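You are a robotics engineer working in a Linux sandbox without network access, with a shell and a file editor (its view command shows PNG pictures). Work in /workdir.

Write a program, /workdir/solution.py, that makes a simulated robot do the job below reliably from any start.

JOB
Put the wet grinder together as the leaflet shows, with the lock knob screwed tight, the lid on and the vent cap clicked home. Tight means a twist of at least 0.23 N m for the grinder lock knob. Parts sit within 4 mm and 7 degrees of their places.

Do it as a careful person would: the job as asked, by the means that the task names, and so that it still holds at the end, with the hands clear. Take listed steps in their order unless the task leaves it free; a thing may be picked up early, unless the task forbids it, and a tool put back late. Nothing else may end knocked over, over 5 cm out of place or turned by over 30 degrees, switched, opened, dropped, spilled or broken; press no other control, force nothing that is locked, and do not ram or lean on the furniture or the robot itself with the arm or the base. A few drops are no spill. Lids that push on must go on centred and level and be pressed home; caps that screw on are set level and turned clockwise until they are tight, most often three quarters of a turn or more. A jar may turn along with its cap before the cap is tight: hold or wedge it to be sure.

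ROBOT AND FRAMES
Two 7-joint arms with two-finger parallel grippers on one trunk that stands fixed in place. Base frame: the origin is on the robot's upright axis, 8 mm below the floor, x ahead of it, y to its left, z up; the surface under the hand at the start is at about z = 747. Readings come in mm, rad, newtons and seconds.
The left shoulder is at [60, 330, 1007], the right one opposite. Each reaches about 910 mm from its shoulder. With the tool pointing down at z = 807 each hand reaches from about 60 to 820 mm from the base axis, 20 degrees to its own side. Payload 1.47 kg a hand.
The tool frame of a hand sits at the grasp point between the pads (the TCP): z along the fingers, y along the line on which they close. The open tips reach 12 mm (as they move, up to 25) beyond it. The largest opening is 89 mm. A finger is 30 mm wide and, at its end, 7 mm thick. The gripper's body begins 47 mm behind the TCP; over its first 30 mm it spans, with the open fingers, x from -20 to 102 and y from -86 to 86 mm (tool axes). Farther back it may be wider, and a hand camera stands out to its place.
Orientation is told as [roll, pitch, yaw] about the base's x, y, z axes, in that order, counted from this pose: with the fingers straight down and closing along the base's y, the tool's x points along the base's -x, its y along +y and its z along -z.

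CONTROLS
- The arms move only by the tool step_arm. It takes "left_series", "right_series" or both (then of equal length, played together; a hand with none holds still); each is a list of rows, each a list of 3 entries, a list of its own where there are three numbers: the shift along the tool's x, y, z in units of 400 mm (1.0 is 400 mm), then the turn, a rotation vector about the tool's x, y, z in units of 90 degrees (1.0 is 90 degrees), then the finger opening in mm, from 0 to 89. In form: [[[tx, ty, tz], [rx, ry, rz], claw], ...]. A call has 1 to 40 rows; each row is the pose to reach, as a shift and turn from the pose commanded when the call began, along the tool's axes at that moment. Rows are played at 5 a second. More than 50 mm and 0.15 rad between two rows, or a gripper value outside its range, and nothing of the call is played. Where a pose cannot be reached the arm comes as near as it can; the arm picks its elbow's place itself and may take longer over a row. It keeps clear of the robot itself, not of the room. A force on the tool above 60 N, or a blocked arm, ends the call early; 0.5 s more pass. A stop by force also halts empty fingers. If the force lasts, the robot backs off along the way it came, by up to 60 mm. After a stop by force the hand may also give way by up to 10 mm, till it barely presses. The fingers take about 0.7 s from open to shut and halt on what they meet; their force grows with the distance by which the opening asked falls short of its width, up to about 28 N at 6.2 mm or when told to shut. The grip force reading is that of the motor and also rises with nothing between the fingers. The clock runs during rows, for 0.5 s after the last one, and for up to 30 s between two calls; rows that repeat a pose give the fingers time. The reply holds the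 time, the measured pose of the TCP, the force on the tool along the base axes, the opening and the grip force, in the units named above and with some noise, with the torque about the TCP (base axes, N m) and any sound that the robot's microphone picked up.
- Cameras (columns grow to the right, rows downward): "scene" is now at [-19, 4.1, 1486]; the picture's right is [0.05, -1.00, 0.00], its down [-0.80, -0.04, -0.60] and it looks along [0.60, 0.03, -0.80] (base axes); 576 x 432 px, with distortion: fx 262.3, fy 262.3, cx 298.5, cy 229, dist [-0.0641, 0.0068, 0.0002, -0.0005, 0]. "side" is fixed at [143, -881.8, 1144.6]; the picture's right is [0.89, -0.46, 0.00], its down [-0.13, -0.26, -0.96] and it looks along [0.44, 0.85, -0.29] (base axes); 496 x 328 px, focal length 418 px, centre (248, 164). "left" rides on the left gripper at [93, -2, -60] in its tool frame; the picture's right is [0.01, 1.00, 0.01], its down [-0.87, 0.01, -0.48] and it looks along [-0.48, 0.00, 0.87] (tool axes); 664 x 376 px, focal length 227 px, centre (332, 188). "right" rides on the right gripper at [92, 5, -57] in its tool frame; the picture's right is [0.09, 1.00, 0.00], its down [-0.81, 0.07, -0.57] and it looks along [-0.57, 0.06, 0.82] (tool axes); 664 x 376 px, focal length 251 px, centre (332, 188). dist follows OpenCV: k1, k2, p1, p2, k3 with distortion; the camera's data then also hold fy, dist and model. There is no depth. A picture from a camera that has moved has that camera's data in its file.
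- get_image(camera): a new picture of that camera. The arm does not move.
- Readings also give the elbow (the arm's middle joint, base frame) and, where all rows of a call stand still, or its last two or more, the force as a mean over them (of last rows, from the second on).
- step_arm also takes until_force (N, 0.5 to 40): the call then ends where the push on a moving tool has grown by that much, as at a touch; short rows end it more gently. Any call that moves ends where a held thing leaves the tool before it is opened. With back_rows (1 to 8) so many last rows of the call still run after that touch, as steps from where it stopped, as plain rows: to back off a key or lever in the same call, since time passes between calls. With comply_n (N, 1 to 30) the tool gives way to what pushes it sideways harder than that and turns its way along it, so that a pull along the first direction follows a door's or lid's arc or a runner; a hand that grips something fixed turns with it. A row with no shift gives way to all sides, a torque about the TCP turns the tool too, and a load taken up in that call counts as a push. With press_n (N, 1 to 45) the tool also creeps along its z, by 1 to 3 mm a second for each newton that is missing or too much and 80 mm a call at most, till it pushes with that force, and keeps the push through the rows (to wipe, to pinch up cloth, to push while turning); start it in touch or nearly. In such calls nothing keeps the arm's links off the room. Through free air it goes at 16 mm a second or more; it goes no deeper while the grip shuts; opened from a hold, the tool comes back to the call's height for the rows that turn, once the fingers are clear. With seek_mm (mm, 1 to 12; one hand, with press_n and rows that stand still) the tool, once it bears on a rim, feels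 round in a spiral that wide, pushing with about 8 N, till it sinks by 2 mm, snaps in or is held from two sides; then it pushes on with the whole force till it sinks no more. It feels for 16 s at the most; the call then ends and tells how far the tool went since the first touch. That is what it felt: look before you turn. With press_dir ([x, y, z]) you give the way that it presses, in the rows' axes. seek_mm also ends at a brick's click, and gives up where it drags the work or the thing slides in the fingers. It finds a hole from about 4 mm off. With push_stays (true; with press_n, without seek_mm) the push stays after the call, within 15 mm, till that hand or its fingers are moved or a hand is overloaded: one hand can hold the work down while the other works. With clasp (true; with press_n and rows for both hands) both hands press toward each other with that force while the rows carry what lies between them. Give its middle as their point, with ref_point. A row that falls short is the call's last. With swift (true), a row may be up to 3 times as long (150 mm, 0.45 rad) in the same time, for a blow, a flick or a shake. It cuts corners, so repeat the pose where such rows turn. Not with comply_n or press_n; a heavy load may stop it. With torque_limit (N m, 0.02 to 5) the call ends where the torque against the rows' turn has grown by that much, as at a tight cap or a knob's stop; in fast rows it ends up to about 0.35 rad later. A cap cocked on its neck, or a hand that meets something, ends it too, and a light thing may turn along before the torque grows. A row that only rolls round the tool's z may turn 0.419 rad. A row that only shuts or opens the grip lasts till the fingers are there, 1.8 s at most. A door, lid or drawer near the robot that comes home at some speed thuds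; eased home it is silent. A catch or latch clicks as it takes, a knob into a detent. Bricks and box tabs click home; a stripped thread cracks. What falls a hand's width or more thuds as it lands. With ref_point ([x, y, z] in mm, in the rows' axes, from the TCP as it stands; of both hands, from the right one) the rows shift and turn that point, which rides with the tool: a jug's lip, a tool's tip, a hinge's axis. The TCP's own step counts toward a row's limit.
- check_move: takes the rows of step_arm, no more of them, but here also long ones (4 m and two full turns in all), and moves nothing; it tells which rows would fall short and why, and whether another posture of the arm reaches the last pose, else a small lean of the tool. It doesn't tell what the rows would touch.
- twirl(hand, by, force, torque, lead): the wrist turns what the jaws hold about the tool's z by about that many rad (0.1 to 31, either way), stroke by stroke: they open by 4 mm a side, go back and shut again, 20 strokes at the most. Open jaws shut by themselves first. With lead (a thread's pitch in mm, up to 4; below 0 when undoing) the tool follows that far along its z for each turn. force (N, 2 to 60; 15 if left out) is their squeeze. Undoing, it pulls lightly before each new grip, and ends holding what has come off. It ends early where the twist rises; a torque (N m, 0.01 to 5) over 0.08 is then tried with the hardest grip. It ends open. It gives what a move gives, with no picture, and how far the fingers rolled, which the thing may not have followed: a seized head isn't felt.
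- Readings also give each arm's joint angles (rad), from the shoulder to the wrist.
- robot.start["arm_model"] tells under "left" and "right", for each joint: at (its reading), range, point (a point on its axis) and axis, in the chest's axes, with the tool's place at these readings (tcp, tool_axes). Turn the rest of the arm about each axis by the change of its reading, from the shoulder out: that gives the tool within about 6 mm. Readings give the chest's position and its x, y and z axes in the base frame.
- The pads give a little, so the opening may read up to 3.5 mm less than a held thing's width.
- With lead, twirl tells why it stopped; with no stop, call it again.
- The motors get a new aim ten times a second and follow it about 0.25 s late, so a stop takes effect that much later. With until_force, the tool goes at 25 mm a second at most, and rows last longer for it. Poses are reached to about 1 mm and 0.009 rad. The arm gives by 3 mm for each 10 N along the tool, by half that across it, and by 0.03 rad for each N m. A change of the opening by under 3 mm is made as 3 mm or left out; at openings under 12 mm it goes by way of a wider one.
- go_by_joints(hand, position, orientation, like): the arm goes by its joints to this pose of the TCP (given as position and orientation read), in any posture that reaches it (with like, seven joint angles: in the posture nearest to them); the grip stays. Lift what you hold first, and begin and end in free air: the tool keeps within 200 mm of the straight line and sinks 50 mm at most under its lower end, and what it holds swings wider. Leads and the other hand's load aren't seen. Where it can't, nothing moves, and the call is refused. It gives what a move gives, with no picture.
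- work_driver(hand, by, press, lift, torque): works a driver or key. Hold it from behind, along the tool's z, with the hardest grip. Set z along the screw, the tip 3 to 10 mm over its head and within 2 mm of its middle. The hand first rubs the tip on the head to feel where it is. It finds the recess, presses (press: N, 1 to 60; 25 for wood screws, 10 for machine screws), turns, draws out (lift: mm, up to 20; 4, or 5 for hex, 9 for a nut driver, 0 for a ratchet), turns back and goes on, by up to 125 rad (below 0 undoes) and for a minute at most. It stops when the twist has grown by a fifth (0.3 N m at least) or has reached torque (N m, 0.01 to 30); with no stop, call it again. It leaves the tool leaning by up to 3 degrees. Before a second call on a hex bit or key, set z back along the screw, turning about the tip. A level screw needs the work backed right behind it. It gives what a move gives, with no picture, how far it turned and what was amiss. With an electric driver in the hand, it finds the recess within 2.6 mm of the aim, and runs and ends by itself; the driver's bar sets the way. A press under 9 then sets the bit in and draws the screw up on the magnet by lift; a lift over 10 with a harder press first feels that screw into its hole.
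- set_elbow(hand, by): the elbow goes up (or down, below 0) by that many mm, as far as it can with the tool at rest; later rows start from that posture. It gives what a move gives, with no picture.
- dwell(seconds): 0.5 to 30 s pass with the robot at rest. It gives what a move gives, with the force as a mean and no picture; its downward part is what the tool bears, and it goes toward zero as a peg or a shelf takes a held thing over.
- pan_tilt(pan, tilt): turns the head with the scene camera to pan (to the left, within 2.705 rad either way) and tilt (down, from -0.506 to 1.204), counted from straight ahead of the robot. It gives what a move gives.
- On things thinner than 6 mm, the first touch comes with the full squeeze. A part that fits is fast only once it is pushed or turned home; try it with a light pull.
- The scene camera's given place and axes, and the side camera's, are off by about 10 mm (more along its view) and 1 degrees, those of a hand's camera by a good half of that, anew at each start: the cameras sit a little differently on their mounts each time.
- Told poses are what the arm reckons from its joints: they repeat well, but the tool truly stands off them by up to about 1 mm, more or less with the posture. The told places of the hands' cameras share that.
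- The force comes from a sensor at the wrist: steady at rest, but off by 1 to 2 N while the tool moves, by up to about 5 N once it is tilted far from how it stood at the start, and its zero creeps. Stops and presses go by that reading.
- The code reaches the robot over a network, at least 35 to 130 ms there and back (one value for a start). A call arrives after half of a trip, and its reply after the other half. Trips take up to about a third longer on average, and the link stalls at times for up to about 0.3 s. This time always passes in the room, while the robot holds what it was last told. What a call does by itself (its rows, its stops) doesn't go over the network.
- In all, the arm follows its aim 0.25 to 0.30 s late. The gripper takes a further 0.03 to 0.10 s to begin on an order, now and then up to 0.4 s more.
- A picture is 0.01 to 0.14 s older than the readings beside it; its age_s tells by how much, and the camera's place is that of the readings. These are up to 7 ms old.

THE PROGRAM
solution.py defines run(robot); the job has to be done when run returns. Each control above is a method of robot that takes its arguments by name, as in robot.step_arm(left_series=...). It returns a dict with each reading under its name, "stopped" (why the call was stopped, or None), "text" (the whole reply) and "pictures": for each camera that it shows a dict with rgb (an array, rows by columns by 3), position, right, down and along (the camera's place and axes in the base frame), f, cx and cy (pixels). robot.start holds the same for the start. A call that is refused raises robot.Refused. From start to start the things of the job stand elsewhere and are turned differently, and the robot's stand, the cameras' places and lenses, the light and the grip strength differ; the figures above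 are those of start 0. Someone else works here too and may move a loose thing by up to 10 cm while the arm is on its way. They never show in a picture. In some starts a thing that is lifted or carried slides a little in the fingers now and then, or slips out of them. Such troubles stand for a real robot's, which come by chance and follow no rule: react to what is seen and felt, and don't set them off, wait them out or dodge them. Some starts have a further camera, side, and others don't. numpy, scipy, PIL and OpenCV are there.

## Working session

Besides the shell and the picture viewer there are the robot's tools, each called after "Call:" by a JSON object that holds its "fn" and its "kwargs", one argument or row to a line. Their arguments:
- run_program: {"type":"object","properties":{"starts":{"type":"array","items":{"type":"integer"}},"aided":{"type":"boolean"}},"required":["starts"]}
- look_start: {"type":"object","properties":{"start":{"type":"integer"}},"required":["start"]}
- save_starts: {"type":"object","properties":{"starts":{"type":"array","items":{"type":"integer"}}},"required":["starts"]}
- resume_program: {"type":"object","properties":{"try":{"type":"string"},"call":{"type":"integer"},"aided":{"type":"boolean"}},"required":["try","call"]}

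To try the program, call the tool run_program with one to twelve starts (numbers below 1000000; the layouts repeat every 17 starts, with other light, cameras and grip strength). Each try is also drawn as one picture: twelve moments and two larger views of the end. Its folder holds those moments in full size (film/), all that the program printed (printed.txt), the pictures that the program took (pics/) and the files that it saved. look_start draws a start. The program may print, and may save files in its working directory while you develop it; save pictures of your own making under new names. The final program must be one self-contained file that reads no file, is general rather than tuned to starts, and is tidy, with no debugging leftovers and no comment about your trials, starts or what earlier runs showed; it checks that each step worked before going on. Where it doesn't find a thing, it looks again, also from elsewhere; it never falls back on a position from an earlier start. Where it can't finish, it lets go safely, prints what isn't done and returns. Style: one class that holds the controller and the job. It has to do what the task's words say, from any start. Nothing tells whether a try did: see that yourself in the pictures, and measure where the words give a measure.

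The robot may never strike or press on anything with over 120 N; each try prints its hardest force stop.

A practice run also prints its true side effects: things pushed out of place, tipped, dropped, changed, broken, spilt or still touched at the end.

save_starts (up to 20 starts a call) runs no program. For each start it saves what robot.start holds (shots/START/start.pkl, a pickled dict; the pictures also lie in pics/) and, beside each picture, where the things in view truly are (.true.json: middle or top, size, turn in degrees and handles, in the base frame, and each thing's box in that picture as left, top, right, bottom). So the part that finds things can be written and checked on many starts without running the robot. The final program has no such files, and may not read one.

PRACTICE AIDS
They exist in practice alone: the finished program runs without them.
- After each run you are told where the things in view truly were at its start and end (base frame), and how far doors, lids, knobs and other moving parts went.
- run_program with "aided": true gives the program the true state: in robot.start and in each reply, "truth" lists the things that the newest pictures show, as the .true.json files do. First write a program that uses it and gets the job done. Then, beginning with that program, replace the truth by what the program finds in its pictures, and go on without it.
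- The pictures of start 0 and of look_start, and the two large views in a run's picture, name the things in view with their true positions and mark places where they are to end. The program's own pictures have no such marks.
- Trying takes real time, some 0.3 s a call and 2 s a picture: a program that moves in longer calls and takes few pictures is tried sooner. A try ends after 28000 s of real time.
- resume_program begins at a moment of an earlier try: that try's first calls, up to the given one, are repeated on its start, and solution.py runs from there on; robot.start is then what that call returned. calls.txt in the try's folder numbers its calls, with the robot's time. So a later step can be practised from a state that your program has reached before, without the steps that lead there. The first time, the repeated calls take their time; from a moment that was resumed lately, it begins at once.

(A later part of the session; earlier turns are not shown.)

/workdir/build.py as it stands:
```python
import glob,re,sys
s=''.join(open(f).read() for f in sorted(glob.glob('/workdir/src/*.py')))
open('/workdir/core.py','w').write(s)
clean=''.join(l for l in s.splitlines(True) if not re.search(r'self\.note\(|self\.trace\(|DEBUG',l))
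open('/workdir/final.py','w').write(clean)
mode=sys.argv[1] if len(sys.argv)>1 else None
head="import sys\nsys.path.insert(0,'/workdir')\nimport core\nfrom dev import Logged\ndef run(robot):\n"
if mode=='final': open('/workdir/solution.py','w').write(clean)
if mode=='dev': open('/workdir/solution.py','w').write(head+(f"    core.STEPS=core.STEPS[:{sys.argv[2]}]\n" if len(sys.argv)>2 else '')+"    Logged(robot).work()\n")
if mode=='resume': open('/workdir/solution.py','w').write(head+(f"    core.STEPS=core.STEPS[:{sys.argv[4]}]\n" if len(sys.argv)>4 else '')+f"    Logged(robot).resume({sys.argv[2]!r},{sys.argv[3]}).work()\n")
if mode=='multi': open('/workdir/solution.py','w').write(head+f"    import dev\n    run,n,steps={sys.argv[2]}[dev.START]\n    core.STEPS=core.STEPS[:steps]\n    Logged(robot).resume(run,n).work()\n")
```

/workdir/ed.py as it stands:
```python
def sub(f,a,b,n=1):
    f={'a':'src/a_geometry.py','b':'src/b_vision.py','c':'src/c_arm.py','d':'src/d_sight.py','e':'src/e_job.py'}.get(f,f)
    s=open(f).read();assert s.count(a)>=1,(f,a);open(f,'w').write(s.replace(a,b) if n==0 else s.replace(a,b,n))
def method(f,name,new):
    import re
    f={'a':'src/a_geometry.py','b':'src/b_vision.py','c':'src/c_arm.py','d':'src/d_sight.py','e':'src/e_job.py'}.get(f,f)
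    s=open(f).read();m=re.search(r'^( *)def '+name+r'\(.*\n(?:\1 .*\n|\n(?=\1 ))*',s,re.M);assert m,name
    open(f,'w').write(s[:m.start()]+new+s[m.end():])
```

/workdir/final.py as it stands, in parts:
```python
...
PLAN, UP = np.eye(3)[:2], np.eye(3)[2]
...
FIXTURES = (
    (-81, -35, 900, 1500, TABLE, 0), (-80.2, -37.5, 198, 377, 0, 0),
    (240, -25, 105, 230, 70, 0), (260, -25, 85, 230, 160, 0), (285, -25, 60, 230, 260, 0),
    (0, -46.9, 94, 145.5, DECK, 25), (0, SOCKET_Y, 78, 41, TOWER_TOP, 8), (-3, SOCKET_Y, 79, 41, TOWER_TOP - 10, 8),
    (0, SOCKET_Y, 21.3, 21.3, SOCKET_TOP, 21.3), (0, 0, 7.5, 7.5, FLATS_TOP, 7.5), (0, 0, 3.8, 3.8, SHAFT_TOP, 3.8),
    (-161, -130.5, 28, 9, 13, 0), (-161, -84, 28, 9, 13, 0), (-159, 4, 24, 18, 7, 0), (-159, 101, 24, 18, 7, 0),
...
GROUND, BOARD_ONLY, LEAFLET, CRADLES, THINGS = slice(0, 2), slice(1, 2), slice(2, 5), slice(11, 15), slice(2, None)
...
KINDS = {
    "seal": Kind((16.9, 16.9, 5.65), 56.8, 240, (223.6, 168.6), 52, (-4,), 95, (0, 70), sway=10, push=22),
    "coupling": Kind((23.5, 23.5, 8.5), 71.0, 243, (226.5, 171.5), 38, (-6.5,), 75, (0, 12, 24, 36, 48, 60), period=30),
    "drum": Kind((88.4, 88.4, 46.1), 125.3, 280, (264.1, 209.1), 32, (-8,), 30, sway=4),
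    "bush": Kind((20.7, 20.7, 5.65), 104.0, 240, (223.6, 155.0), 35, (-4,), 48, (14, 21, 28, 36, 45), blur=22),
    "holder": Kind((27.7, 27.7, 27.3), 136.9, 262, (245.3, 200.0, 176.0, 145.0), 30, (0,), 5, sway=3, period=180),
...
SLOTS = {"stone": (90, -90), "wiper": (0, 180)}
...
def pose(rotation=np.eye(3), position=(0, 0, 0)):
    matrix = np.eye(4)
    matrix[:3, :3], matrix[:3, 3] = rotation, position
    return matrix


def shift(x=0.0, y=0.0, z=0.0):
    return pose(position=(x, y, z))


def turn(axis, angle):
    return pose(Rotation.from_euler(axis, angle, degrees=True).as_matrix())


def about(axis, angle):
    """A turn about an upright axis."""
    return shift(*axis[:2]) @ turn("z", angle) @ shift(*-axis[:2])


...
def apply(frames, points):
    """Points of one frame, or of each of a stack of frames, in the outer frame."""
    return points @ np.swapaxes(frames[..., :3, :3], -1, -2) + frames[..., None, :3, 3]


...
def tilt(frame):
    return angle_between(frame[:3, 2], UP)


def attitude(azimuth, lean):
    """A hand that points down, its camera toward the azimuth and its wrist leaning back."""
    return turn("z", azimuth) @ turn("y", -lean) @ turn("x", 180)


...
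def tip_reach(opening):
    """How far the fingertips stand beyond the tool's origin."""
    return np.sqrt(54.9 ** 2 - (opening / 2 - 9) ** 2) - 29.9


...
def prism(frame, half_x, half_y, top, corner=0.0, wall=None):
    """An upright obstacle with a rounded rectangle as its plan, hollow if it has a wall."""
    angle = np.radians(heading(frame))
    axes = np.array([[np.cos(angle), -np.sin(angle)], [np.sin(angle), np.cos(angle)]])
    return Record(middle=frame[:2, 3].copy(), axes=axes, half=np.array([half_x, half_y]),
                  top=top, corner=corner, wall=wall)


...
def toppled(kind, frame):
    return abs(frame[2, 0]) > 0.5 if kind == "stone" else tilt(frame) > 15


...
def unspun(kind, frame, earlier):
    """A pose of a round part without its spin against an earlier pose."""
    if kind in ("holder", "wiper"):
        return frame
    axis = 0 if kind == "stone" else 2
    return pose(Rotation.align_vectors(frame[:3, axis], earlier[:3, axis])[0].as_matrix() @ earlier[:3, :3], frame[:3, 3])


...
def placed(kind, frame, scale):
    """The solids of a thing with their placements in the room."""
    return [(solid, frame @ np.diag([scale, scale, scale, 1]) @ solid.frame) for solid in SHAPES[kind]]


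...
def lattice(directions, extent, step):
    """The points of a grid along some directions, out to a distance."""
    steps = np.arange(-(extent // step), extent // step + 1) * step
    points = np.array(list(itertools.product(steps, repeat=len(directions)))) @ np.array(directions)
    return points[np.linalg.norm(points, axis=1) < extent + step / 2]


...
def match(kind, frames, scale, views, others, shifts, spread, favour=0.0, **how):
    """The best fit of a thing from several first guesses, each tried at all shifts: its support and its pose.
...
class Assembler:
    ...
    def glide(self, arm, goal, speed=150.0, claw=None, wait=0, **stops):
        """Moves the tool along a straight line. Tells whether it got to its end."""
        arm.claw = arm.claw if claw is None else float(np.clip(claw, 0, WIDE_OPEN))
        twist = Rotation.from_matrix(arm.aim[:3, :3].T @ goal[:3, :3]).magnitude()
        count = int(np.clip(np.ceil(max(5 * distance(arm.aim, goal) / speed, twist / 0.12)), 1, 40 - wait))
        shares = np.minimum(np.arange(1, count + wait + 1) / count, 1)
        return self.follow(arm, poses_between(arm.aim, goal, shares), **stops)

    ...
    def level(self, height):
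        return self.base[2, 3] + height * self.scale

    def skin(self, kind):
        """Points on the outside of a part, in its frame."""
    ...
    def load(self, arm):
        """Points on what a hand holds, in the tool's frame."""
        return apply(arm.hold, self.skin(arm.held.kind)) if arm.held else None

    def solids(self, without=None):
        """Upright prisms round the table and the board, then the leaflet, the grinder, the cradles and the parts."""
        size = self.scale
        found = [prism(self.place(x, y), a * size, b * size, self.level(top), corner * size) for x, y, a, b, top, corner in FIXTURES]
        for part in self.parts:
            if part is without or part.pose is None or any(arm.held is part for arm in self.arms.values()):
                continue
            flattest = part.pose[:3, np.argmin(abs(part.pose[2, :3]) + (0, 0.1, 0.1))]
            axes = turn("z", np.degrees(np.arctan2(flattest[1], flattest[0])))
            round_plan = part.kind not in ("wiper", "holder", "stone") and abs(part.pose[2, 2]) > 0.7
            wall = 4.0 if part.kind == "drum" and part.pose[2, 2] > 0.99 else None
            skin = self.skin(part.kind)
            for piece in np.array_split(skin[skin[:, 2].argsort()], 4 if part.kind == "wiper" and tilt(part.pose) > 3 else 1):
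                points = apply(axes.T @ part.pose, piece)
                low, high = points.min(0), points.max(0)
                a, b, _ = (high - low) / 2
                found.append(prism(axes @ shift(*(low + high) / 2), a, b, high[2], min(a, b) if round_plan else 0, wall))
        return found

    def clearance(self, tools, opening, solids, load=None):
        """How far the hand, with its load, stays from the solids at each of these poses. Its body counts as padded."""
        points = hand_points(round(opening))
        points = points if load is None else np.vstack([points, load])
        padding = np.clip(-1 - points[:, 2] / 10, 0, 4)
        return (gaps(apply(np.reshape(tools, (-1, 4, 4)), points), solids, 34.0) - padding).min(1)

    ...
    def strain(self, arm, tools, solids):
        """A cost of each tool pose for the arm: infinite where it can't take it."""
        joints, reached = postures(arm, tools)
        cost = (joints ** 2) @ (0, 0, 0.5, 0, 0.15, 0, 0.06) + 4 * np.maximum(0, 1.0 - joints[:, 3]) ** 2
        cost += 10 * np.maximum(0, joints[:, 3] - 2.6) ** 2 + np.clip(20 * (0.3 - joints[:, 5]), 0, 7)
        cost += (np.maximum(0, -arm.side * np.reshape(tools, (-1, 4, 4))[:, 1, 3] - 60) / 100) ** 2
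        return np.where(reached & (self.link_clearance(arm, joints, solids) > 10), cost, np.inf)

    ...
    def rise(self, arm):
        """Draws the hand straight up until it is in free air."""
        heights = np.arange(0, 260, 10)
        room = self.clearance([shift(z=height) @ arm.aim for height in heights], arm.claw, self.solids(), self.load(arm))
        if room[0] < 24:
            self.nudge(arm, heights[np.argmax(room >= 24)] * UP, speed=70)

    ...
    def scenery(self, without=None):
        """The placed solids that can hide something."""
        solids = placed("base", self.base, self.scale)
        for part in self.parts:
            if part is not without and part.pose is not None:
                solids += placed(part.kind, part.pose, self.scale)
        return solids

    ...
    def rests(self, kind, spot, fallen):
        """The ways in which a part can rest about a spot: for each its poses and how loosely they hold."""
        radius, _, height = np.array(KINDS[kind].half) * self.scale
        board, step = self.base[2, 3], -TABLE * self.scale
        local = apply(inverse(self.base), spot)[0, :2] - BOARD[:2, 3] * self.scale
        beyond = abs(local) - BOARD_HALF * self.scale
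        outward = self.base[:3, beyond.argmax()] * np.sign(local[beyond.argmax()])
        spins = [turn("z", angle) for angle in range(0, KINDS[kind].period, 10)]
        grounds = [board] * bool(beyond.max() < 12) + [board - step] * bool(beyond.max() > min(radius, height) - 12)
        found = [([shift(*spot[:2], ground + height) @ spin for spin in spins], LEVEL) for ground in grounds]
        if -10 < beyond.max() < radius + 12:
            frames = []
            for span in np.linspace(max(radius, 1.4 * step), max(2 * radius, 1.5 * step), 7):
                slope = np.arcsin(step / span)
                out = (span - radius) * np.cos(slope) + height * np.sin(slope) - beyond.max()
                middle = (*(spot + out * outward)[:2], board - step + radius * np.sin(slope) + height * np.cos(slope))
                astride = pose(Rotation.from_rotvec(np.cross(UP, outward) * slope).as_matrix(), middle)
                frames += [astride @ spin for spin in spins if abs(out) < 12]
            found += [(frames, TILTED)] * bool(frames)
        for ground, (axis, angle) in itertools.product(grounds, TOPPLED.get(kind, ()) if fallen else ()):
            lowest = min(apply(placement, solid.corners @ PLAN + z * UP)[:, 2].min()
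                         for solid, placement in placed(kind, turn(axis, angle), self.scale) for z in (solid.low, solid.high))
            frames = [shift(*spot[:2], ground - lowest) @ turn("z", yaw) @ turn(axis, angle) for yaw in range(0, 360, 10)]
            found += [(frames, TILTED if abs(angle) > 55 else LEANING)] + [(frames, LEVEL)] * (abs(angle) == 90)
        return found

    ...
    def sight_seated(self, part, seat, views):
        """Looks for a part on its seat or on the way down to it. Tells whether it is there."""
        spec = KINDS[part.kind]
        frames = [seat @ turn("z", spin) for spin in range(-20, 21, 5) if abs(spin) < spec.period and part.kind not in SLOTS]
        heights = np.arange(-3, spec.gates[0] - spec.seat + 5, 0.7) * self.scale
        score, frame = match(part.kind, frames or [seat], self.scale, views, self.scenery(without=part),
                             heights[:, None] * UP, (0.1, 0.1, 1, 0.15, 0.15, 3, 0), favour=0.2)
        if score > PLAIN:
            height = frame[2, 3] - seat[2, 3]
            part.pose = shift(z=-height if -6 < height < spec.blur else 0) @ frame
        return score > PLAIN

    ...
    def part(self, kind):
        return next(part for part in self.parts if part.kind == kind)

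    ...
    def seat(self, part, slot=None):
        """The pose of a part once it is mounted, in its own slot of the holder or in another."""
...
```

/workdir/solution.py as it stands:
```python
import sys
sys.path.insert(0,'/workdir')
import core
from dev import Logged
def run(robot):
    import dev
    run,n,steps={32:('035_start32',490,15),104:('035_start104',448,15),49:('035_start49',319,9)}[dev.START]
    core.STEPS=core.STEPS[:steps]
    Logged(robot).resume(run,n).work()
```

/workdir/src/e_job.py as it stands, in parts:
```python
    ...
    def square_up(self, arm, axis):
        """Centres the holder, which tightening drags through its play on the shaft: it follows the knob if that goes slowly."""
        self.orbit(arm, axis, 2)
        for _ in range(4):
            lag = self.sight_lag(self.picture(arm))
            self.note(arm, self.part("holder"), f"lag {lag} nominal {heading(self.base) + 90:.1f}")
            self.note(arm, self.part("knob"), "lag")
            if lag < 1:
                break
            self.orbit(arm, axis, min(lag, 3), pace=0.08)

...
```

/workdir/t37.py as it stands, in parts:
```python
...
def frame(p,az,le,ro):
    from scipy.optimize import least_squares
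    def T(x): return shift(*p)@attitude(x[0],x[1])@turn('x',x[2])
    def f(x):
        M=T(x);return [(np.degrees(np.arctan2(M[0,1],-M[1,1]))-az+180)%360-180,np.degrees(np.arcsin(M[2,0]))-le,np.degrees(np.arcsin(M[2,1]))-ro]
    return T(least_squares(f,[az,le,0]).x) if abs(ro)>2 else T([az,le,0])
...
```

```bash
cd /workdir && grep -H "Trying again" runs/03[35]_*/printed.txt | sed 's#runs/##; s#/printed.txt:Trying again##' 
```

```text
033_start100: the wiper is not where it was.
033_start100: there is no hold on the wiper.
033_start100: the wiper slipped out of the fingers.
033_start100: there is no hold on the wiper.
033_start100: there is no hold on the wiper.
033_start100: there is no hold on the wiper.
033_start100: there is no hold on the wiper.
033_start100: there is no hold on the wiper.
033_start100: there is no hold on the wiper.
033_start100: there is no hold on the wiper.
033_start100: there is no hold on the wiper.
033_start100: there is no hold on the wiper.
033_start100: there is no hold on the wiper.
033_start100: there is no hold on the wiper.
033_start101: the seal is not where it was.
033_start103: the coupling is not where it was.
033_start105: the holder is not where it was.
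033_start108: the knob is not where it was.
033_start109: the wiper is not where it was.
033_start111: the holder slipped out of the fingers.
035_start100: the wiper is not where it was.
035_start100: there is no hold on the wiper.
035_start100: the knob slipped out of the fingers.
035_start100: the lid slipped out of the fingers.
035_start103: the collar slipped out of the fingers.
035_start103: the vent is not where it was.
035_start107: the collar is not where it was.
035_start24: the wiper is not where it was.
035_start32: the wiper is not where it was.
035_start32: there is no hold on the wiper.
035_start41: the wiper sits askew in the fingers.
035_start41: the keeper is not where it was.
035_start49: the coupling slipped out of the fingers.
035_start49: the wiper is not where it was.
035_start49: there is no hold on the wiper.
035_start49: the fingers missed the wiper.
035_start49: the wiper slipped out of the fingers.
035_start49: the fingers missed the wiper.
035_start49: the fingers missed the wiper.
035_start49: the fingers missed the wiper.
035_start49: there is no hold on the wiper.
035_start49: the fingers met something at the wiper.
035_start49: the fingers missed the wiper.
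035_start49: the fingers met something at the wiper.
035_start49: the collar slipped out of the fingers.
035_start66: the drum slipped out of the fingers.
035_start66: the wiper is not where it was.
035_start66: the fingers missed the wiper.
035_start66: the wiper slipped out of the fingers.
035_start66: the knob is not where it was.
035_start83: the lid slipped out of the fingers.
```

```bash
cd /workdir && cat runs/038_start32/printed.txt | head -20; for r in 035_start100 035_start83 035_start32 038_start32; do echo "--- $r"; grep -E "^(##|==)" runs/$r/log.txt | grep -i "lid" | sed -E 's/  +/ /g' | cut -c1-190; done
```

```text
Trying again: the lid slipped out of the fingers.
Trying again: the lid slipped out of the fingers.
The grinder is put together.
--- 035_start100
## 42 p11 find w0.21 next[(0.16, 0.03)] lid 0.23 [ -3.2 -405.3 21.6] t 0.0 err [ 1.3 -0. -0.8] tilt 0
== 833 lid sim 1419.8 real 4208 calls 3575
## 837 p87 sight lid 0.21 [ -3.6 -404.1 21.6] t 0.0 err [ 1.2 -0.4 -0.8] tilt 0
## 840 p88 sight lid 0.19 [ -3.9 -404.1 21.6] t 0.0 err [ 0.9 -0.4 -0.8] tilt 0
## 845 lid lifted [ -4.8 -403.7 74.4] err [-0. 0.1 -0.5] tilt 0 yaw -108.0
## 847 SETBACK the lid slipped out of the fingers
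## 861 p91 find w0.29 next[(0.12, 0.0)] lid 0.25 [ 15. -283.8 21.6] t 0.0 err [ 0.8 0.6 -0.8] tilt 0
## 865 p92 sight lid 0.24 [ 14.8 -284.3 21.6] t 0.0 err [ 0.6 0.2 -0.8] tilt 0
## 868 p93 sight lid 0.21 [ 14.6 -284.4 21.6] t 0.0 err [ 0.4 0.1 -0.8] tilt 0
## 873 lid lifted [ 14.8 -284. 74.5] err [ 0.6 -0.6 -1.4] tilt 0 yaw -80.0
## 877 p94 held lid 0.16 [-16.8 -31. 292.7] t 0.2 moved [-0. -0.1 0.1] err [ 0.6 -0.4 -0.3] tilt 0
## 879 lid hover [ 0.7 0.2 262.1] err [ 0.6 0. -0.2] tilt 0 yaw -74.0
## 890 lid lowered True -0.0/0 r az 53 lean 30 roll -0 [ 1.1 1.3 185. ] err [ 2.1 2. -1. ] tilt 0 yaw -60.0
## 898 p95 seated lid 0.21 [ 0.1 0.1 183.5] t 0.1 moved [ 0.1 0.1 -1.5] err [ 1.1 1. -2.5] tilt 0
--- 035_start83
## 42 p11 find w0.23 next[(0.18, 0.03)] lid 0.21 [ -3.5 -405.2 21.6] t 0.0 err [ 0.4 -0.6 -0.5] tilt 0
== 670 lid sim 1122.5 real 3021 calls 2803
## 674 p69 sight lid 0.23 [ -4.5 -403.1 21.6] t 0.0 err [ 0.2 -0.5 -0.5] tilt 0
## 677 p70 sight lid 0.2 [ -4.4 -403.4 21.6] t 0.0 err [ 0.2 -0.8 -0.5] tilt 0
## 682 lid lifted [ -5.6 -403.3 74.3] err [ 0.1 0.5 -0.2] tilt 0 yaw -108.0
## 683 SETBACK the lid slipped out of the fingers
## 698 p73 find w0.22 next[] lid 0.23 [ -3.6 -405.7 21.6] t 0.0 err [-0.3 -0.2 -0.5] tilt 0
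## 702 p74 sight lid 0.24 [ -3.7 -405.5 21.6] t 0.0 err [-0.3 -0. -0.5] tilt 0
## 705 p75 sight lid 0.22 [ -3.6 -405.4 21.6] t 0.0 err [-0.3 0.1 -0.5] tilt 0
## 710 lid lifted [ -4.2 -405.8 74.9] err [ 0.1 0.7 -0.6] tilt 0 yaw -108.0
## 714 p76 held lid 0.16 [-17.2 -30.5 292.4] t 0.5 moved [-0.3 -0.4 0.5] err [ 0.4 -0.2 0.1] tilt 0
## 716 lid hover [ 0.2 0.2 261.4] err [ 0.1 0.4 -0.2] tilt 0 yaw -97.0
## 727 lid lowered True -1.0/0 r az 53 lean 30 roll -0 [ 1.1 0.4 184. ] err [ 0. 0.5 -1.4] tilt 0 yaw -96.0
## 735 p77 seated lid 0.15 [ 0.1 0.2 182.1] t 0.1 moved [ 0.1 0.2 -2.9] err [-1. -0.1 -3.3] tilt 0
--- 035_start32
## 42 p11 find w0.19 next[(0.25, 0.05)] lid 0.21 [ -2.4 -405.2 21.6] t 0.0 err [ 1. -0. 1.4] tilt 0
== 713 lid sim 1225.9 real 3532 calls 2831
## 717 p82 sight lid 0.25 [ -2.9 -403.5 21.6] t 0.0 err [1.3 1.2 1.4] tilt 0
## 720 p83 sight lid 0.26 [ -2.7 -403.4 21.6] t 0.0 err [1.5 1.2 1.4] tilt 0
## 725 lid lifted [ -3.4 -403.1 75.1] err [0.8 1.7 2.3] tilt 0 yaw -108.0
## 729 p84 held lid 0.19 [-30.3 -16.8 291.9] t 0.1 moved [ 0. 0. -0.1] err [0.1 1.5 2. ] tilt 0
## 731 lid hover [ -0.1 -0.4 262.2] err [-0.5 1.2 2. ] tilt 0 yaw -114.0
## 746 lid lowered True -2.1/0 r az 23 lean 30 roll 0 [ -0. 0.2 183.3] err [ 0.7 2.8 -0.6] tilt 0 yaw -108.0
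## 754 p85 seated lid 0.21 [ -0. 0.2 183.7] t 0.0 moved [-0. 0.2 -1.3] err [-0. 2.9 -0.2] tilt 0
--- 038_start32
== 708 lid sim 1230.5 real 1534 calls 1528
## 712 p13 sight lid 0.24 [ -2.7 -404. 21.6] t 0.0 err [1.4 0.8 1.4] tilt 0
## 715 p14 sight lid 0.25 [ -2.8 -403.9 21.6] t 0.0 err [1.3 0.9 1.4] tilt 0
## 720 SETBACK the lid slipped out of the fingers
## 731 p17 find w0.26 next[] lid 0.25 [ -0.9 -404.7 21.6] t 0.0 err [0.1 0.8 1.4] tilt 0
## 735 p18 sight lid 0.24 [ -0.7 -404.7 21.6] t 0.0 err [0.4 0.9 1.4] tilt 0
## 738 p19 sight lid 0.23 [ -0.8 -404.7 21.6] t 0.0 err [0.2 0.9 1.4] tilt 0
## 743 lid lifted [ -1. -404.6 74.9] err [1. 1. 2.1] tilt 0 yaw -106.0
## 745 SETBACK the lid slipped out of the fingers
## 760 p22 find w0.26 next[(0.14, 0.02)] lid 0.24 [ 10.3 -286.6 21.6] t 0.0 err [1.1 0.6 1.4] tilt 0
## 764 p23 sight lid 0.24 [ 10.2 -285.9 21.6] t 0.0 err [1. 1.4 1.4] tilt 0
## 767 p24 sight lid 0.26 [ 10.1 -286.1 21.6] t 0.0 err [0.9 1.2 1.4] tilt 0
## 772 lid lifted [ 9.9 -286.3 74.5] err [0.7 2. 1.7] tilt 0 yaw -67.0
## 777 p25 held lid 0.2 [-36.7 0.2 291.2] t 0.2 moved [-1.8 0.2 -0.4] err [-0.2 1.5 2.2] tilt 1
## 779 lid hover [ -0.1 -0.1 262.1] err [-0.4 1.5 1.9] tilt 1 yaw -146.0
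## 790 lid lowered True 0.4/0 r az -7 lean 30 roll -0 [ 0.3 0.6 185.7] err [0. 1.2 0.8] tilt 0 yaw -143.0
## 798 p26 seated lid 0.19 [ 0.1 0.2 183.4] t 0.2 moved [ 0.1 0.2 -1.6] err [-1. 0.6 -0.4] tilt 0
```

```bash
cd /workdir && for p in "035_start100 84[1-8]" "035_start83 6(7[89]|8[0-4])" "038_start32 7(1[6-9]|20|39|4[0-5])"; do set -- $p; echo "--- $1"; grep -E "^$2 " runs/$1/log.txt | sed -E 's/  +/ /g' | cut -c1-260; done; grep -E "^ *84[5-7]" runs/035_start100/calls.txt | cut -c1-400
```

```text
--- 035_start100
841 1431.7 step_ r [ 651.8 -408.1 805. ] az -45 lean 30 roll -0 F [0.4, 0.3, 0.2] [-0.05, 0.09, -0.03] o 64.9 0.0 {'until_force': 3} 
842 1432.7 step_ r [ 651.8 -408.5 801.2] az -45 lean 30 roll -0 F [0.0, 0.3, 0.2] [-0.06, 0.04, -0.02] o 64.9 0.1 {'until_force': 3} 
843 1434.1 step_ r [ 651.7 -408.6 801.2] az -45 lean 30 roll -0 F [-0.6, 0.4, 0.3] [-0.05, 0.08, -0.01] o 51.3 24.1 
844 1435.1 step_ r [ 651.7 -408.7 814.4] az -45 lean 30 roll -0 F [-0.2, 0.2, -0.8] [-0.05, 0.01, -0.01] o 51.3 24.1 
845 1436.1 step_ r [ 651. -407.9 854.5] az -46 lean 30 roll 0 F [0.0, 0.2, -1.0] [-0.05, 0.04, -0.02] o 51.3 24.4 
846 1438.5 step_ r [ 651.8 -408.1 1036.3] az -45 lean 30 roll -0 F [-0.2, 0.5, -0.6] [-0.08, 0.02, -0.02] o 51.3 23.9 
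847 1440.0 go_by r [ 689.9 -207. 1053.1] az -11 lean 28 roll 0 F [-1.3, 6.2, -0.3] [-0.52, -0.11, -0.24] o 42.1 0.1 stopped (right hand): the held thing left the tool; the commanded pose is now the measured {'heard': 'thud'}
848 1441.4 step_ r [ 691.6 -224.3 1103. ] az -12 lean 28 roll 1 F [0.1, 0.3, -0.1] [-0.06, 0.04, -0.03] o 42.1 0.0 
--- 035_start83
678 1134.6 step_ r [ 651.2 -408.5 805.4] az -48 lean 30 roll 0 F [-0.2, 0.2, 0.4] [0.0, -0.01, 0.0] o 65.5 0.1 {'until_force': 3} 
679 1135.6 step_ r [ 651.2 -408.3 801.5] az -48 lean 30 roll 0 F [-0.1, -0.1, 0.2] [0.02, -0.01, 0.0] o 65.5 0.0 {'until_force': 3} 
680 1137.0 step_ r [ 651. -408.3 801.4] az -48 lean 30 roll 0 F [-0.1, 0.0, 0.1] [0.0, -0.09, 0.0] o 51.1 24.6 
681 1138.0 step_ r [ 651.4 -408.7 814.9] az -48 lean 30 roll 0 F [-0.5, 0.0, -1.1] [0.0, -0.07, 0.01] o 51.1 25.5 
682 1139.0 step_ r [ 650.1 -408.2 854.8] az -48 lean 30 roll 0 F [-0.2, 0.4, -1.3] [-0.06, -0.03, -0.02] o 51.1 24.7 
683 1141.2 step_ r [ 651. -408.4 1035. ] az -48 lean 30 roll 0 F [-0.3, -0.2, 0.1] [0.02, -0.04, 0.02] o 41.5 0.1 stopped in row 7 (right hand): the held thing left the tool; the commanded pose is now the {'heard': 'thud', 'stops so far': 1}
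684 1142.5 step_ r [ 650.8 -408.4 1075.3] az -48 lean 30 roll 0 F [-0.5, 0.0, 0.0] [-0.01, -0.07, 0.02] o 41.5 0.1 
--- 038_start32
716 1239.3 step_ r [ 651.7 -410.9 807.6] az 29 lean 30 roll -0 F [-0.6, 0.1, 0.2] [-0.03, -0.08, -0.04] o 65.7 0.0 {'until_force': 3} 
717 1240.3 step_ r [ 651.7 -410.6 802.7] az 29 lean 30 roll -0 F [-0.3, 0.6, -0.1] [-0.08, -0.05, -0.06] o 65.7 0.1 {'until_force': 3} 
718 1241.9 step_ r [ 651.6 -410.6 803.7] az 29 lean 30 roll -0 F [-0.3, 0.3, 2.6] [0.05, -0.07, 0.02] o 49.5 22.4 
719 1242.9 step_ r [ 651.4 -410.5 817.1] az 29 lean 30 roll -0 F [-0.4, 0.2, -1.2] [-0.04, -0.04, -0.03] o 49.5 22.0 
720 1244.0 step_ r [ 651.2 -410.8 857.4] az 29 lean 30 roll 0 F [-0.5, 0.1, 0.2] [-0.03, -0.07, -0.03] o 41.2 0.0 stopped in row 2 (right hand): the held thing left the tool; the commanded pose is now the 
739 1270.5 step_ r [ 655.1 -407.3 807.5] az -59 lean 30 roll 0 F [-0.7, 0.3, -0.6] [-0.08, -0.11, 0.02] o 65.7 0.1 {'until_force': 3} 
740 1271.5 step_ r [ 654.5 -408.1 802.5] az -59 lean 30 roll 0 F [-0.5, 0.2, -0.7] [-0.08, -0.09, 0.02] o 65.7 0.0 {'until_force': 3} 
741 1273.0 step_ r [ 654.7 -407.6 803.8] az -59 lean 30 roll 0 F [-0.6, -0.4, 1.3] [-0.08, -0.08, -0.05] o 50.2 22.1 
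742 1274.0 step_ r [ 654.1 -407.9 817.3] az -59 lean 30 roll 0 F [0.0, 0.1, -2.4] [-0.07, -0.04, -0.01] o 50.2 22.1 
743 1275.2 step_ r [ 654.5 -407.4 857.1] az -59 lean 30 roll 0 F [-0.6, 0.7, -1.8] [-0.12, -0.09, 0.0] o 50.2 22.3 
744 1277.8 step_ r [ 654.4 -407.6 1098. ] az -59 lean 30 roll 0 F [-0.5, -0.1, -2.5] [-0.06, -0.11, 0.03] o 50.2 22.4 
745 1279.5 go_by r [ 683.3 -279.5 1079.5] az -21 lean 30 roll 0 F [0.2, 2.7, -1.7] [-0.28, -0.09, -0.11] o 41.6 0.1 stopped (right hand): the held thing left the tool; the commanded pose is now the measured {'heard': 'thud'}
845 1438.5 s step_arm
846 1440.0 s go_by_joints
847 1441.4 s step_arm
```

```bash
cd /workdir && python - <<'E'
from ed import *
s=open('src/e_job.py').read()
if 'if lag < 1:' in s: sub('e','if lag < 1:','if lag < 2.5:')
E
python build.py && awk 'length>120 {print FILENAME":"FNR": "$0}' src/*.py | grep -vE "self\.note\(|self\.trace\(|DEBUG"
```

```text
src/a_geometry.py:90:     "stone": Kind((27.2, 31.0, 31.0), 129.2, 218, (171.5,), 5, (-9, -5), 32, (0, 6, 12, 18, 24, 30), 11, sway=2, period=360),
src/a_geometry.py:91:     "wiper": Kind((30.0, 5.65, 31.5), 132.6, 219, (184.0,), 15, (8, 19), 38, (0, 8, 16, 24, 31, 36), 4.5, sway=2, period=360, spare=8),
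src/a_geometry.py:369:     return pose(Rotation.align_vectors(frame[:3, axis], earlier[:3, axis])[0].as_matrix() @ earlier[:3, :3], frame[:3, 3])
src/b_vision.py:42:     "fingers": [extrusion(quartered((half_x, half_y)), low, high, frame=shift(y=side * (WIDE_OPEN / 2 + y)), sharp=high == 0)
src/b_vision.py:43:                 for half_x, half_y, y, low, high in ((15, 3.5, 4.3, -38, 0), (11, 4, 11.8, -45, -12)) for side in (1, -1)],
src/b_vision.py:129:         grazed = (cross2(solid.before, toward) * cross2(solid.after, toward) > 0) & (cross2(solid.after, solid.before) > 0)
src/b_vision.py:146:     view = Record(raw=np.array(shot["rgb"], np.uint8), camera=pose(axes, shot["position"]), hand=hand, tool=tool, opening=opening,
src/b_vision.py:274:     return steps[best] + np.clip(between[rows, best], -0.2, 0.2), merit[rows, best] ** 2 / (merit[rows, best] ** 2 + 0.06 ** 2)
src/b_vision.py:328:     merit = ring_mean(colour_map("disc", views, points), 0, 54) * ring_mean(colour_map("housing", views, points), 62, 82)
src/b_vision.py:331:     frames = np.array([shift(*points.reshape(-1, 3)[merit.argmax()] - DECK * UP) @ turn("z", yaw) for yaw in range(360)])
src/b_vision.py:346:     return np.median(np.vstack([sample(view.raw, at)[sample(view.free, at) > 0.9] for view, at in zip(views, pixels)]), 0)
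src/b_vision.py:369:                   for best, second in matcher.knnMatch(found[a][1], found[b][1], k=2) if best.distance < 0.72 * second.distance]
src/b_vision.py:378:         miss = (lines_a * rays_a).sum(1) / np.linalg.norm(np.c_[lines_a[:, :2], lines_b[:, :2]], axis=1) * views[0].focal
src/c_arm.py:109:         found = [prism(self.place(x, y), a * size, b * size, self.level(top), corner * size) for x, y, a, b, top, corner in FIXTURES]
src/c_arm.py:118:             for piece in np.array_split(skin[skin[:, 2].argsort()], 4 if part.kind == "wiper" and tilt(part.pose) > 3 else 1):
src/c_arm.py:122:                 found.append(prism(axes @ shift(*(low + high) / 2), a, b, high[2], min(a, b) if round_plan else 0, wall))
src/c_arm.py:154:         good = np.isfinite(self.strain(arm, tools, solids)) & (self.clearance(tools, arm.claw, solids, self.load(arm)) > 10)
src/c_arm.py:171:         """The shortest way through free air to a pose, as tool poses with their joint angles; empty if there is none."""
src/c_arm.py:186:             wanted = np.min([room[k] - 2 + 0.15 * np.linalg.norm((tools - stops[k])[:, :3, 3], axis=1) for k in (a, b)], 0)
src/c_arm.py:192:         lengths = 0.6 + abs(joints - joints[:, None]).max(2) + np.linalg.norm((stops - stops[:, None])[..., :3, 3], axis=2) / 200
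src/c_arm.py:233:         room = self.clearance([shift(z=height) @ arm.aim for height in heights], arm.claw, self.solids(), self.load(arm))
src/c_arm.py:260:         for farther, around, flatter in itertools.product((0, 40, 90, 150), range(-90, 91, 15), (-20, -10, 0, 10, 20, 30)):
src/d_sight.py:28:         wishes = ((-60, -40, 50, 400, -60 * k, 15), (-60, -40, 50, 400, 45 * k, 25), (-200, 60 * k - 35, 0, 330, 20 * k, 10),
src/d_sight.py:99:                          for solid, placement in placed(kind, turn(axis, angle), self.scale) for z in (solid.low, solid.high))
src/d_sight.py:100:             frames = [shift(*spot[:2], ground - lowest) @ turn("z", yaw) @ turn(axis, angle) for yaw in range(0, 360, 10)]
src/d_sight.py:171:         score, frame = match(part.kind, frames, self.scale, [view], self.scenery(without=part), lattice(PLAN, 8, 1), spread)
src/d_sight.py:181:         frames = [believed @ turn("z", spin) for spin in range(0, KINDS[kind].period if kind in ("coupling", "knob") else 1, 5)]
src/d_sight.py:199:             score, frame = match(kind, [self.base @ turn("z", angle)], self.scale, views, others, lattice(PLAN, leeway, 1),
src/d_sight.py:213:         frames = [seat @ turn("z", spin) for spin in range(-20, 21, 5) if abs(spin) < spec.period and part.kind not in SLOTS]
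src/d_sight.py:228:             frames, others = [about(self.base[:3, 3], -lag) @ self.seat(wiper) for lag in lags], self.scenery(without=wiper)
src/e_job.py:41:         """The best of an option's tool poses that leaves the hand room: its cost, the pose, and the height short of it."""
src/e_job.py:48:             ground = np.minimum(*(self.clearance(raised, width, option.solids[GROUND]) for width in (option.width, opening)))
src/e_job.py:61:         rise, sway, shorts = ((spec.hover - spec.seat) * self.scale, spec.sway, spec.shorts) if mounting else (50, 0, (0,))
src/e_job.py:126:         costs += 0.9 * costs[::-1] + 5 * cradled + [30 * part.setbacks - 50 * toppled(kind, part.pose) for part, _ in pairs]
src/e_job.py:247:                 self.glide(arm, shift(z=25) @ unspun(part.kind, part.pose, planned) @ grasp, speed=60, claw=opening, wait=1)
src/e_job.py:340:         """Sets the shut fingers on one of some spots of a part. Gives the arm and the tool's pose with the part at a frame."""
src/e_job.py:341:         holds = [Record(tool=spot @ attitude(0, lean) @ shift(15, 0, -tip_reach(0)), width=0, cost=((lean - 20) / 15) ** 2)
src/e_job.py:395:         bad = ~np.isfinite(self.strain(arm, tools, solids)) | (self.clearance(tools, arm.width + 9, solids[LEAFLET]) < 12)
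src/e_job.py:403:         """Centres the holder, which tightening drags through its play on the shaft: it follows the knob if that goes slowly."""
```

```bash
cd /workdir && sed -n 262,270p src/c_arm.py; sed -n 1,14p src/d_sight.py
```

```text
            offset = apply(frame, LENS + (reach + farther) * apply(turn("y", -22), UP)[0])[0]
            tools.append(shift(*target - offset) @ frame)
            costs.append(farther / 30 + abs(around) / 20 + abs(flatter) / 8)
        tools, solids = np.array(tools), self.solids()
        costs = costs + self.strain(arm, tools, solids) / 2
        for k in np.argsort(costs)[:np.isfinite(costs).sum()]:
            if self.clearance(tools[k], WIDE_OPEN, solids, self.load(arm))[0] > 25:
                return tools[k]
        raise Setback(f"the {arm.name} hand has no place to look from")

    # Seeing

    def picture(self, arm):
        """A view from a hand's camera, taken at rest."""
        self.call("dwell", seconds=0.5)
        shot = self.call("get_image", camera=arm.name)["pictures"][arm.name]
        view = make_view(shot, arm.name, self.tool(arm.name), float(self.reading(arm, "opening")))
        return adjust(view, arm.lens)

    def looks(self, arm, *wishes):
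        """Views from those of some viewpoints that the hand can get to."""
        views = []
        for wish in wishes:
```

```bash
cd /workdir && cp final.py final_pre_wrap.py && cp -r src src_pre_wrap && python - <<'E'
from ed import *
def wrap(f, left, right, indent):
    "break between left and right"
    sub(f, left+' '+right, left+'\n'+' '*indent+right)
wrap('a','(0, 6, 12, 18, 24, 30), 11,','sway=2, period=360),',18)
wrap('a','(0, 8, 16, 24, 31, 36), 4.5,','sway=2, period=360, spare=8),',18)
sub('a','''    return pose(Rotation.align_vectors(frame[:3, axis], earlier[:3, axis])[0].as_matrix() @ earlier[:3, :3], frame[:3, 3])''',
'''    lean = Rotation.align_vectors(frame[:3, axis], earlier[:3, axis])[0].as_matrix()
    return pose(lean @ earlier[:3, :3], frame[:3, 3])''')
wrap('c','self.level(top), corner * size)','for x, y, a, b, top, corner in FIXTURES]',17)
sub('c','''            skin = self.skin(part.kind)
            for piece in np.array_split(skin[skin[:, 2].argsort()], 4 if part.kind == "wiper" and tilt(part.pose) > 3 else 1):''',
'''            skin, slices = self.skin(part.kind), 4 if part.kind == "wiper" and tilt(part.pose) > 3 else 1
            for piece in np.array_split(skin[skin[:, 2].argsort()], slices):''')
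sub('c','''                a, b, _ = (high - low) / 2
                found.append(prism(axes @ shift(*(low + high) / 2), a, b, high[2], min(a, b) if round_plan else 0, wall))''',
'''                middle, (a, b, _) = axes @ shift(*(low + high) / 2), (high - low) / 2
                found.append(prism(middle, a, b, high[2], min(a, b) if round_plan else 0, wall))''')
sub('c','''        good = np.isfinite(self.strain(arm, tools, solids)) & (self.clearance(tools, arm.claw, solids, self.load(arm)) > 10)''',
'''        room = self.clearance(tools, arm.claw, solids, self.load(arm))
        good = np.isfinite(self.strain(arm, tools, solids)) & (room > 10)''')
sub('c','''"""The shortest way through free air to a pose, as tool poses with their joint angles; empty if there is none."""''',
'''"""The shortest free way to a pose, as tool poses with their joint angles; empty if there is none."""''')
sub('c','''            wanted = np.min([room[k] - 2 + 0.15 * np.linalg.norm((tools - stops[k])[:, :3, 3], axis=1) for k in (a, b)], 0)''',
'''            wanted = np.min([room[k] - 2 + 0.15 * np.linalg.norm((tools - stops[k])[:, :3, 3], axis=1)
                             for k in (a, b)], 0)''')
sub('c','''        lengths = 0.6 + abs(joints - joints[:, None]).max(2) + np.linalg.norm((stops - stops[:, None])[..., :3, 3], axis=2) / 200''',
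'''        spans = np.linalg.norm((stops - stops[:, None])[..., :3, 3], axis=2)
        lengths = 0.6 + abs(joints - joints[:, None]).max(2) + spans / 200''')
sub('c','''        heights = np.arange(0, 260, 10)
        room = self.clearance([shift(z=height) @ arm.aim for height in heights], arm.claw, self.solids(), self.load(arm))''',
'''        heights = np.arange(0, 260, 10)
        tools = [shift(z=height) @ arm.aim for height in heights]
        room = self.clearance(tools, arm.claw, self.solids(), self.load(arm))''')
sub('c','''range(-90, 91, 15), (-20, -10, 0, 10, 20, 30)):''','''range(-90, 91, 15), range(-20, 31, 10)):''')
sub('d','''        wishes = ((-60, -40, 50, 400, -60 * k, 15), (-60, -40, 50, 400, 45 * k, 25), (-200, 60 * k - 35, 0, 330, 20 * k, 10),
                  (-170, 310 * k - 35, 0, 340, 0, 15), (-20, 330 * k - 35, 30, 340, -20 * k, 20))''',
'''        wishes = ((-60, -40, 50, 400, -60 * k, 15), (-60, -40, 50, 400, 45 * k, 25),
                  (-200, 60 * k - 35, 0, 330, 20 * k, 10), (-170, 310 * k - 35, 0, 340, 0, 15),
                  (-20, 330 * k - 35, 30, 340, -20 * k, 20))''')
sub('d','''            lowest = min(apply(placement, solid.corners @ PLAN + z * UP)[:, 2].min()
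                         for solid, placement in placed(kind, turn(axis, angle), self.scale) for z in (solid.low, solid.high))
            frames = [shift(*spot[:2], ground - lowest) @ turn("z", yaw) @ turn(axis, angle) for yaw in range(0, 360, 10)]''',
'''            stance = turn(axis, angle)
            lowest = min(apply(placement, solid.corners @ PLAN + z * UP)[:, 2].min()
                         for solid, placement in placed(kind, stance, self.scale) for z in (solid.low, solid.high))
            frames = [shift(*spot[:2], ground - lowest) @ turn("z", yaw) @ stance for yaw in range(0, 360, 10)]''')
sub('d','''        score, frame = match(part.kind, frames, self.scale, [view], self.scenery(without=part), lattice(PLAN, 8, 1), spread)''',
'''        score, frame = match(part.kind, frames, self.scale, [view], self.scenery(without=part),
                             lattice(PLAN, 8, 1), spread)''')
sub('d','''        frames = [believed @ turn("z", spin) for spin in range(0, KINDS[kind].period if kind in ("coupling", "knob") else 1, 5)]''',
'''        spins = range(0, KINDS[kind].period, 5) if kind in ("coupling", "knob") else [0]
        frames = [believed @ turn("z", spin) for spin in spins]''')
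sub('d','''            score, frame = match(kind, [self.base @ turn("z", angle)], self.scale, views, others, lattice(PLAN, leeway, 1),
                                 (0.5, 0.5, 0, 0, 0, 0.1, 0), favour=0.3)''',
'''            score, frame = match(kind, [self.base @ turn("z", angle)], self.scale, views, others,
                                 lattice(PLAN, leeway, 1), (0.5, 0.5, 0, 0, 0, 0.1, 0), favour=0.3)''')
sub('d','''        frames = [seat @ turn("z", spin) for spin in range(-20, 21, 5) if abs(spin) < spec.period and part.kind not in SLOTS]''',
'''        spins = [0] if part.kind in SLOTS else [spin for spin in range(-20, 21, 5) if abs(spin) < spec.period]
        frames = [seat @ turn("z", spin) for spin in spins]''')
sub('d','frames or [seat], self.scale','frames, self.scale')
sub('d','''            frames, others = [about(self.base[:3, 3], -lag) @ self.seat(wiper) for lag in lags], self.scenery(without=wiper)''',
'''            frames = [about(self.base[:3, 3], -lag) @ self.seat(wiper) for lag in lags]
            others = self.scenery(without=wiper)''')
sub('e','''"""The best of an option's tool poses that leaves the hand room: its cost, the pose, and the height short of it."""''',
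'''"""The best of an option's tool poses that leaves the hand room: its cost, itself and how far short to stop."""''')
sub('e','''            ground = np.minimum(*(self.clearance(raised, width, option.solids[GROUND]) for width in (option.width, opening)))''',
'''            ground = np.minimum(self.clearance(raised, option.width, option.solids[GROUND]),
                                self.clearance(raised, opening, option.solids[GROUND]))''')
sub('e','''        rise, sway, shorts = ((spec.hover - spec.seat) * self.scale, spec.sway, spec.shorts) if mounting else (50, 0, (0,))''',
'''        rise = (spec.hover - spec.seat) * self.scale if mounting else 50
        sway, shorts = (spec.sway, spec.shorts) if mounting else (0, (0,))''')
sub('e','''        costs += 0.9 * costs[::-1] + 5 * cradled + [30 * part.setbacks - 50 * toppled(kind, part.pose) for part, _ in pairs]''',
'''        costs += 0.9 * costs[::-1] + 5 * cradled
        costs += [30 * part.setbacks - 50 * toppled(kind, part.pose) for part, _ in pairs]''')
sub('e','''                self.glide(arm, shift(z=25) @ unspun(part.kind, part.pose, planned) @ grasp, speed=60, claw=opening, wait=1)''',
'''                above = shift(z=25) @ unspun(part.kind, part.pose, planned) @ grasp
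                self.glide(arm, above, speed=60, claw=opening, wait=1)''')
sub('e','''"""Sets the shut fingers on one of some spots of a part. Gives the arm and the tool's pose with the part at a frame."""''',
'''"""Sets the shut fingers on a spot of a part. Gives the arm, and the tool's pose with the part at a frame."""''')
sub('e','''        holds = [Record(tool=spot @ attitude(0, lean) @ shift(15, 0, -tip_reach(0)), width=0, cost=((lean - 20) / 15) ** 2)''',
'''        tip = shift(15, 0, -tip_reach(0))
        holds = [Record(tool=spot @ attitude(0, lean) @ tip, width=0, cost=((lean - 20) / 15) ** 2)''')
sub('e','''        bad = ~np.isfinite(self.strain(arm, tools, solids)) | (self.clearance(tools, arm.width + 9, solids[LEAFLET]) < 12)''',
'''        room = self.clearance(tools, arm.width + 9, solids[LEAFLET])
        bad = ~np.isfinite(self.strain(arm, tools, solids)) | (room < 12)''')
sub('e','''"""Centres the holder, which tightening drags through its play on the shaft: it follows the knob if that goes slowly."""''',
'''"""Centres the holder, which tightening drags through its play on the shaft: it follows a slow knob back."""''')
E
sed -n 38,46p src/b_vision.py; echo ...; sed -n 124,150p src/b_vision.py; echo ...; sed -n 268,275p src/b_vision.py; echo ...; sed -n 324,389p src/b_vision.py
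```

```text
AXLE = turn("y", 90)
BOARD, BOARD_HALF = shift(-80.2, -37.5), np.array([196.5, 375.5])
SHAPES = {
    "fingers": [extrusion(quartered((half_x, half_y)), low, high, frame=shift(y=side * (WIDE_OPEN / 2 + y)), sharp=high == 0)
                for half_x, half_y, y, low, high in ((15, 3.5, 4.3, -38, 0), (11, 4, 11.8, -45, -12)) for side in (1, -1)],
    "base": [extrusion(quartered((94, 120), (69, 145.5)), 0, DECK - 0.5, frame=shift(y=-46.9), sharp=False),
             extrusion(quartered((79, 42)), DECK, TOWER_TOP, frame=shift(y=SOCKET_Y), sharp=False),
             tube(56.5, DECK - 2, DECK + 0.8), tube(20.7, TOWER_TOP - 1, SOCKET_TOP, 16.2, frame=shift(y=SOCKET_Y)),
...
    points, directions = [], []
    for solid, placement in solids:
        if not solid.sharp:
            continue
        toward = apply(np.linalg.inv(placement), eye)[:, :2] - solid.corners
        grazed = (cross2(solid.before, toward) * cross2(solid.after, toward) > 0) & (cross2(solid.after, solid.before) > 0)
        posts = (solid.corners - 0.03 * unit(unit(solid.before) + unit(solid.after)))[grazed]
        rim = solid.rim + 0.03 * solid.along[:, ::-1] * (1, -1)
        local = [np.c_[rim, np.full(len(rim), z)] for z in (solid.low, solid.high)]
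        local.append(np.c_[np.repeat(posts, len(solid.heights), 0), np.tile(solid.heights, len(posts))])
        level = np.c_[solid.along, np.zeros(len(rim))]
        points.append(apply(placement, np.vstack(local)))
        directions.append(np.vstack([level, level, np.tile(UP, (len(local[2]), 1))]) @ placement[:3, :3].T)
    points, directions = np.vstack(points), unit(np.vstack(directions))
    sight = unit(eye - points)
    seen = ~hidden(points + 0.3 * sight, eye, solids + others) & (abs((sight * directions).sum(1)) < 0.97)
    return points[seen], directions[seen]


def make_view(shot, hand, tool, opening):
    """A picture of a hand's camera with the camera's told pose and the pixels that the fingers leave free."""
    axes = Rotation.from_matrix(np.array([shot["right"], shot["down"], shot["along"]]).T).as_matrix()
    view = Record(raw=np.array(shot["rgb"], np.uint8), camera=pose(axes, shot["position"]), hand=hand, tool=tool, opening=opening,
                  focal=shot["f"], centre=np.array([shot["cx"], shot["cy"]]) - 0.5)
    view.told = view.camera
    return view

...
    slope = np.linalg.norm(profile[:, 4:] - profile[:, :-4], axis=2) / (sample(cue.level, pixels)[:, None] + 1e-3)
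    left, middle, right, steps = slope[:, :-4], slope[:, 2:-2], slope[:, 4:], steps[4:-4]
    peak = (middle >= slope[:, 1:-3]) & (middle > slope[:, 3:-1])
    merit = peak * middle * sample(cue.weight, track[:, 4:-4])
    rows, best = np.arange(len(pixels)), (merit / (1 + (steps / reach) ** 2)).argmax(1)
    between = 0.25 * (right - left) / np.maximum(2 * middle - left - right, 1e-6)
    return steps[best] + np.clip(between[rows, best], -0.2, 0.2), merit[rows, best] ** 2 / (merit[rows, best] ** 2 + 0.06 ** 2)

...

def rough_base(views):
    """The grinder's frame from its white disc on the red housing and from the green board, or None."""
    points = map_points(ROUGH_BOARD + DECK)
    merit = ring_mean(colour_map("disc", views, points), 0, 54) * ring_mean(colour_map("housing", views, points), 62, 82)
    if merit.max() < 0.25:
        return None
    frames = np.array([shift(*points.reshape(-1, 3)[merit.argmax()] - DECK * UP) @ turn("z", yaw) for yaw in range(360)])
    inside, outside = (colour_map("board", views, apply(frames, round_board(margin))) for margin in (-15, 35))
    return frames[(inside.mean(1) - outside.mean(1)).argmax()]


def fine_base(frame, views):
    """The grinder's support, frame and scale, fitted from a rough frame."""
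    fits = [refine("bench", frame, scale, views, [], (15, 15, 15, 0, 0, 5, 0.05), reaches=(12, 9, 7, 5, 3, 2, 1.5, 1.5))
            for scale in (0.98, 1.02, 1.06)]
    return max(((support("bench", *fit, views, [])[0], *fit) for fit in fits), key=first)


def colour_at(views, points):
    """The usual colour of some points in the views of one camera."""
    pixels = [project(view, points) for view in views]
    return np.median(np.vstack([sample(view.raw, at)[sample(view.free, at) > 0.9] for view, at in zip(views, pixels)]), 0)


def fingertips(views):
    """Where the middle between the open fingertips appears, in the frame of the camera that took the views."""
    one = views[0]
    still = Record(rgb=np.max([view.rgb for view in views], 0), camera=inverse(one.tool) @ one.camera,
                   focal=one.focal, centre=one.centre, free=np.ones_like(one.free), table=None, cues={})
    _, tips = match("fingers", [shift(z=tip_reach(WIDE_OPEN))], 1, [still], [],
                    lattice(np.eye(3), 10, 1.25), (9, 9, 9, 0, 0, 0, 0))
    return apply(inverse(still.camera), tips[:3, 3])[0]


def calibrate(views):
    """The offset of a camera from its told pose that makes matched points meet and puts the fingers in their place."""
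    finder, matcher, found, pairs = cv2.SIFT_create(1500, enable_precise_upscale=True), cv2.BFMatcher(), [], []
    for view in views:
        grey = cv2.convertScaleAbs(view.rgb.mean(2), alpha=220)
        spots, marks = finder.detectAndCompute(grey, cv2.erode(view.free, np.ones((31, 31))).astype(np.uint8))
        rays = (np.array([spot.pt for spot in spots]) - view.centre) / view.focal
        found.append((np.c_[rays, np.ones(len(rays))], marks))
    for a, b in itertools.combinations(range(len(views)), 2):
        pairs += [(a, b, found[a][0][best.queryIdx], found[b][0][best.trainIdx])
                  for best, second in matcher.knnMatch(found[a][1], found[b][1], k=2) if best.distance < 0.72 * second.distance]
    a, b, rays_a, rays_b = map(np.array, zip(*pairs))
    told = np.array([view.told for view in views])

    def misses(offset, tips, trust):
        cameras = told @ motion(offset)
        axes_a, axes_b, baseline = cameras[a, :3, :3], cameras[b, :3, :3], cameras[b, :3, 3] - cameras[a, :3, 3]
        lines_a = np.einsum("nij,ni->nj", axes_a, np.cross(baseline, np.einsum("nij,nj->ni", axes_b, rays_b)))
        lines_b = np.einsum("nij,ni->nj", axes_b, np.cross(baseline, np.einsum("nij,nj->ni", axes_a, rays_a)))
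        miss = (lines_a * rays_a).sum(1) / np.linalg.norm(np.c_[lines_a[:, :2], lines_b[:, :2]], axis=1) * views[0].focal
        astray = apply(inverse(views[0].tool) @ cameras[0], tips)[0] - UP * tip_reach(WIDE_OPEN)
        return np.r_[np.sign(miss) * tolerance * np.sqrt(np.log1p((miss / tolerance) ** 2)),
                     trust * astray, offset / (40, 40, 40, 4, 4, 4)]

    offset = np.zeros(6)
    for tolerance in (4, 1, 0.4):
        offset = least_squares(misses, offset, args=(UP, 0)).x
    for view in views:
        view.camera = view.told @ motion(offset)
    tips = fingertips(views)
    return motion(least_squares(misses, offset, args=(tips, 5)).x)
```

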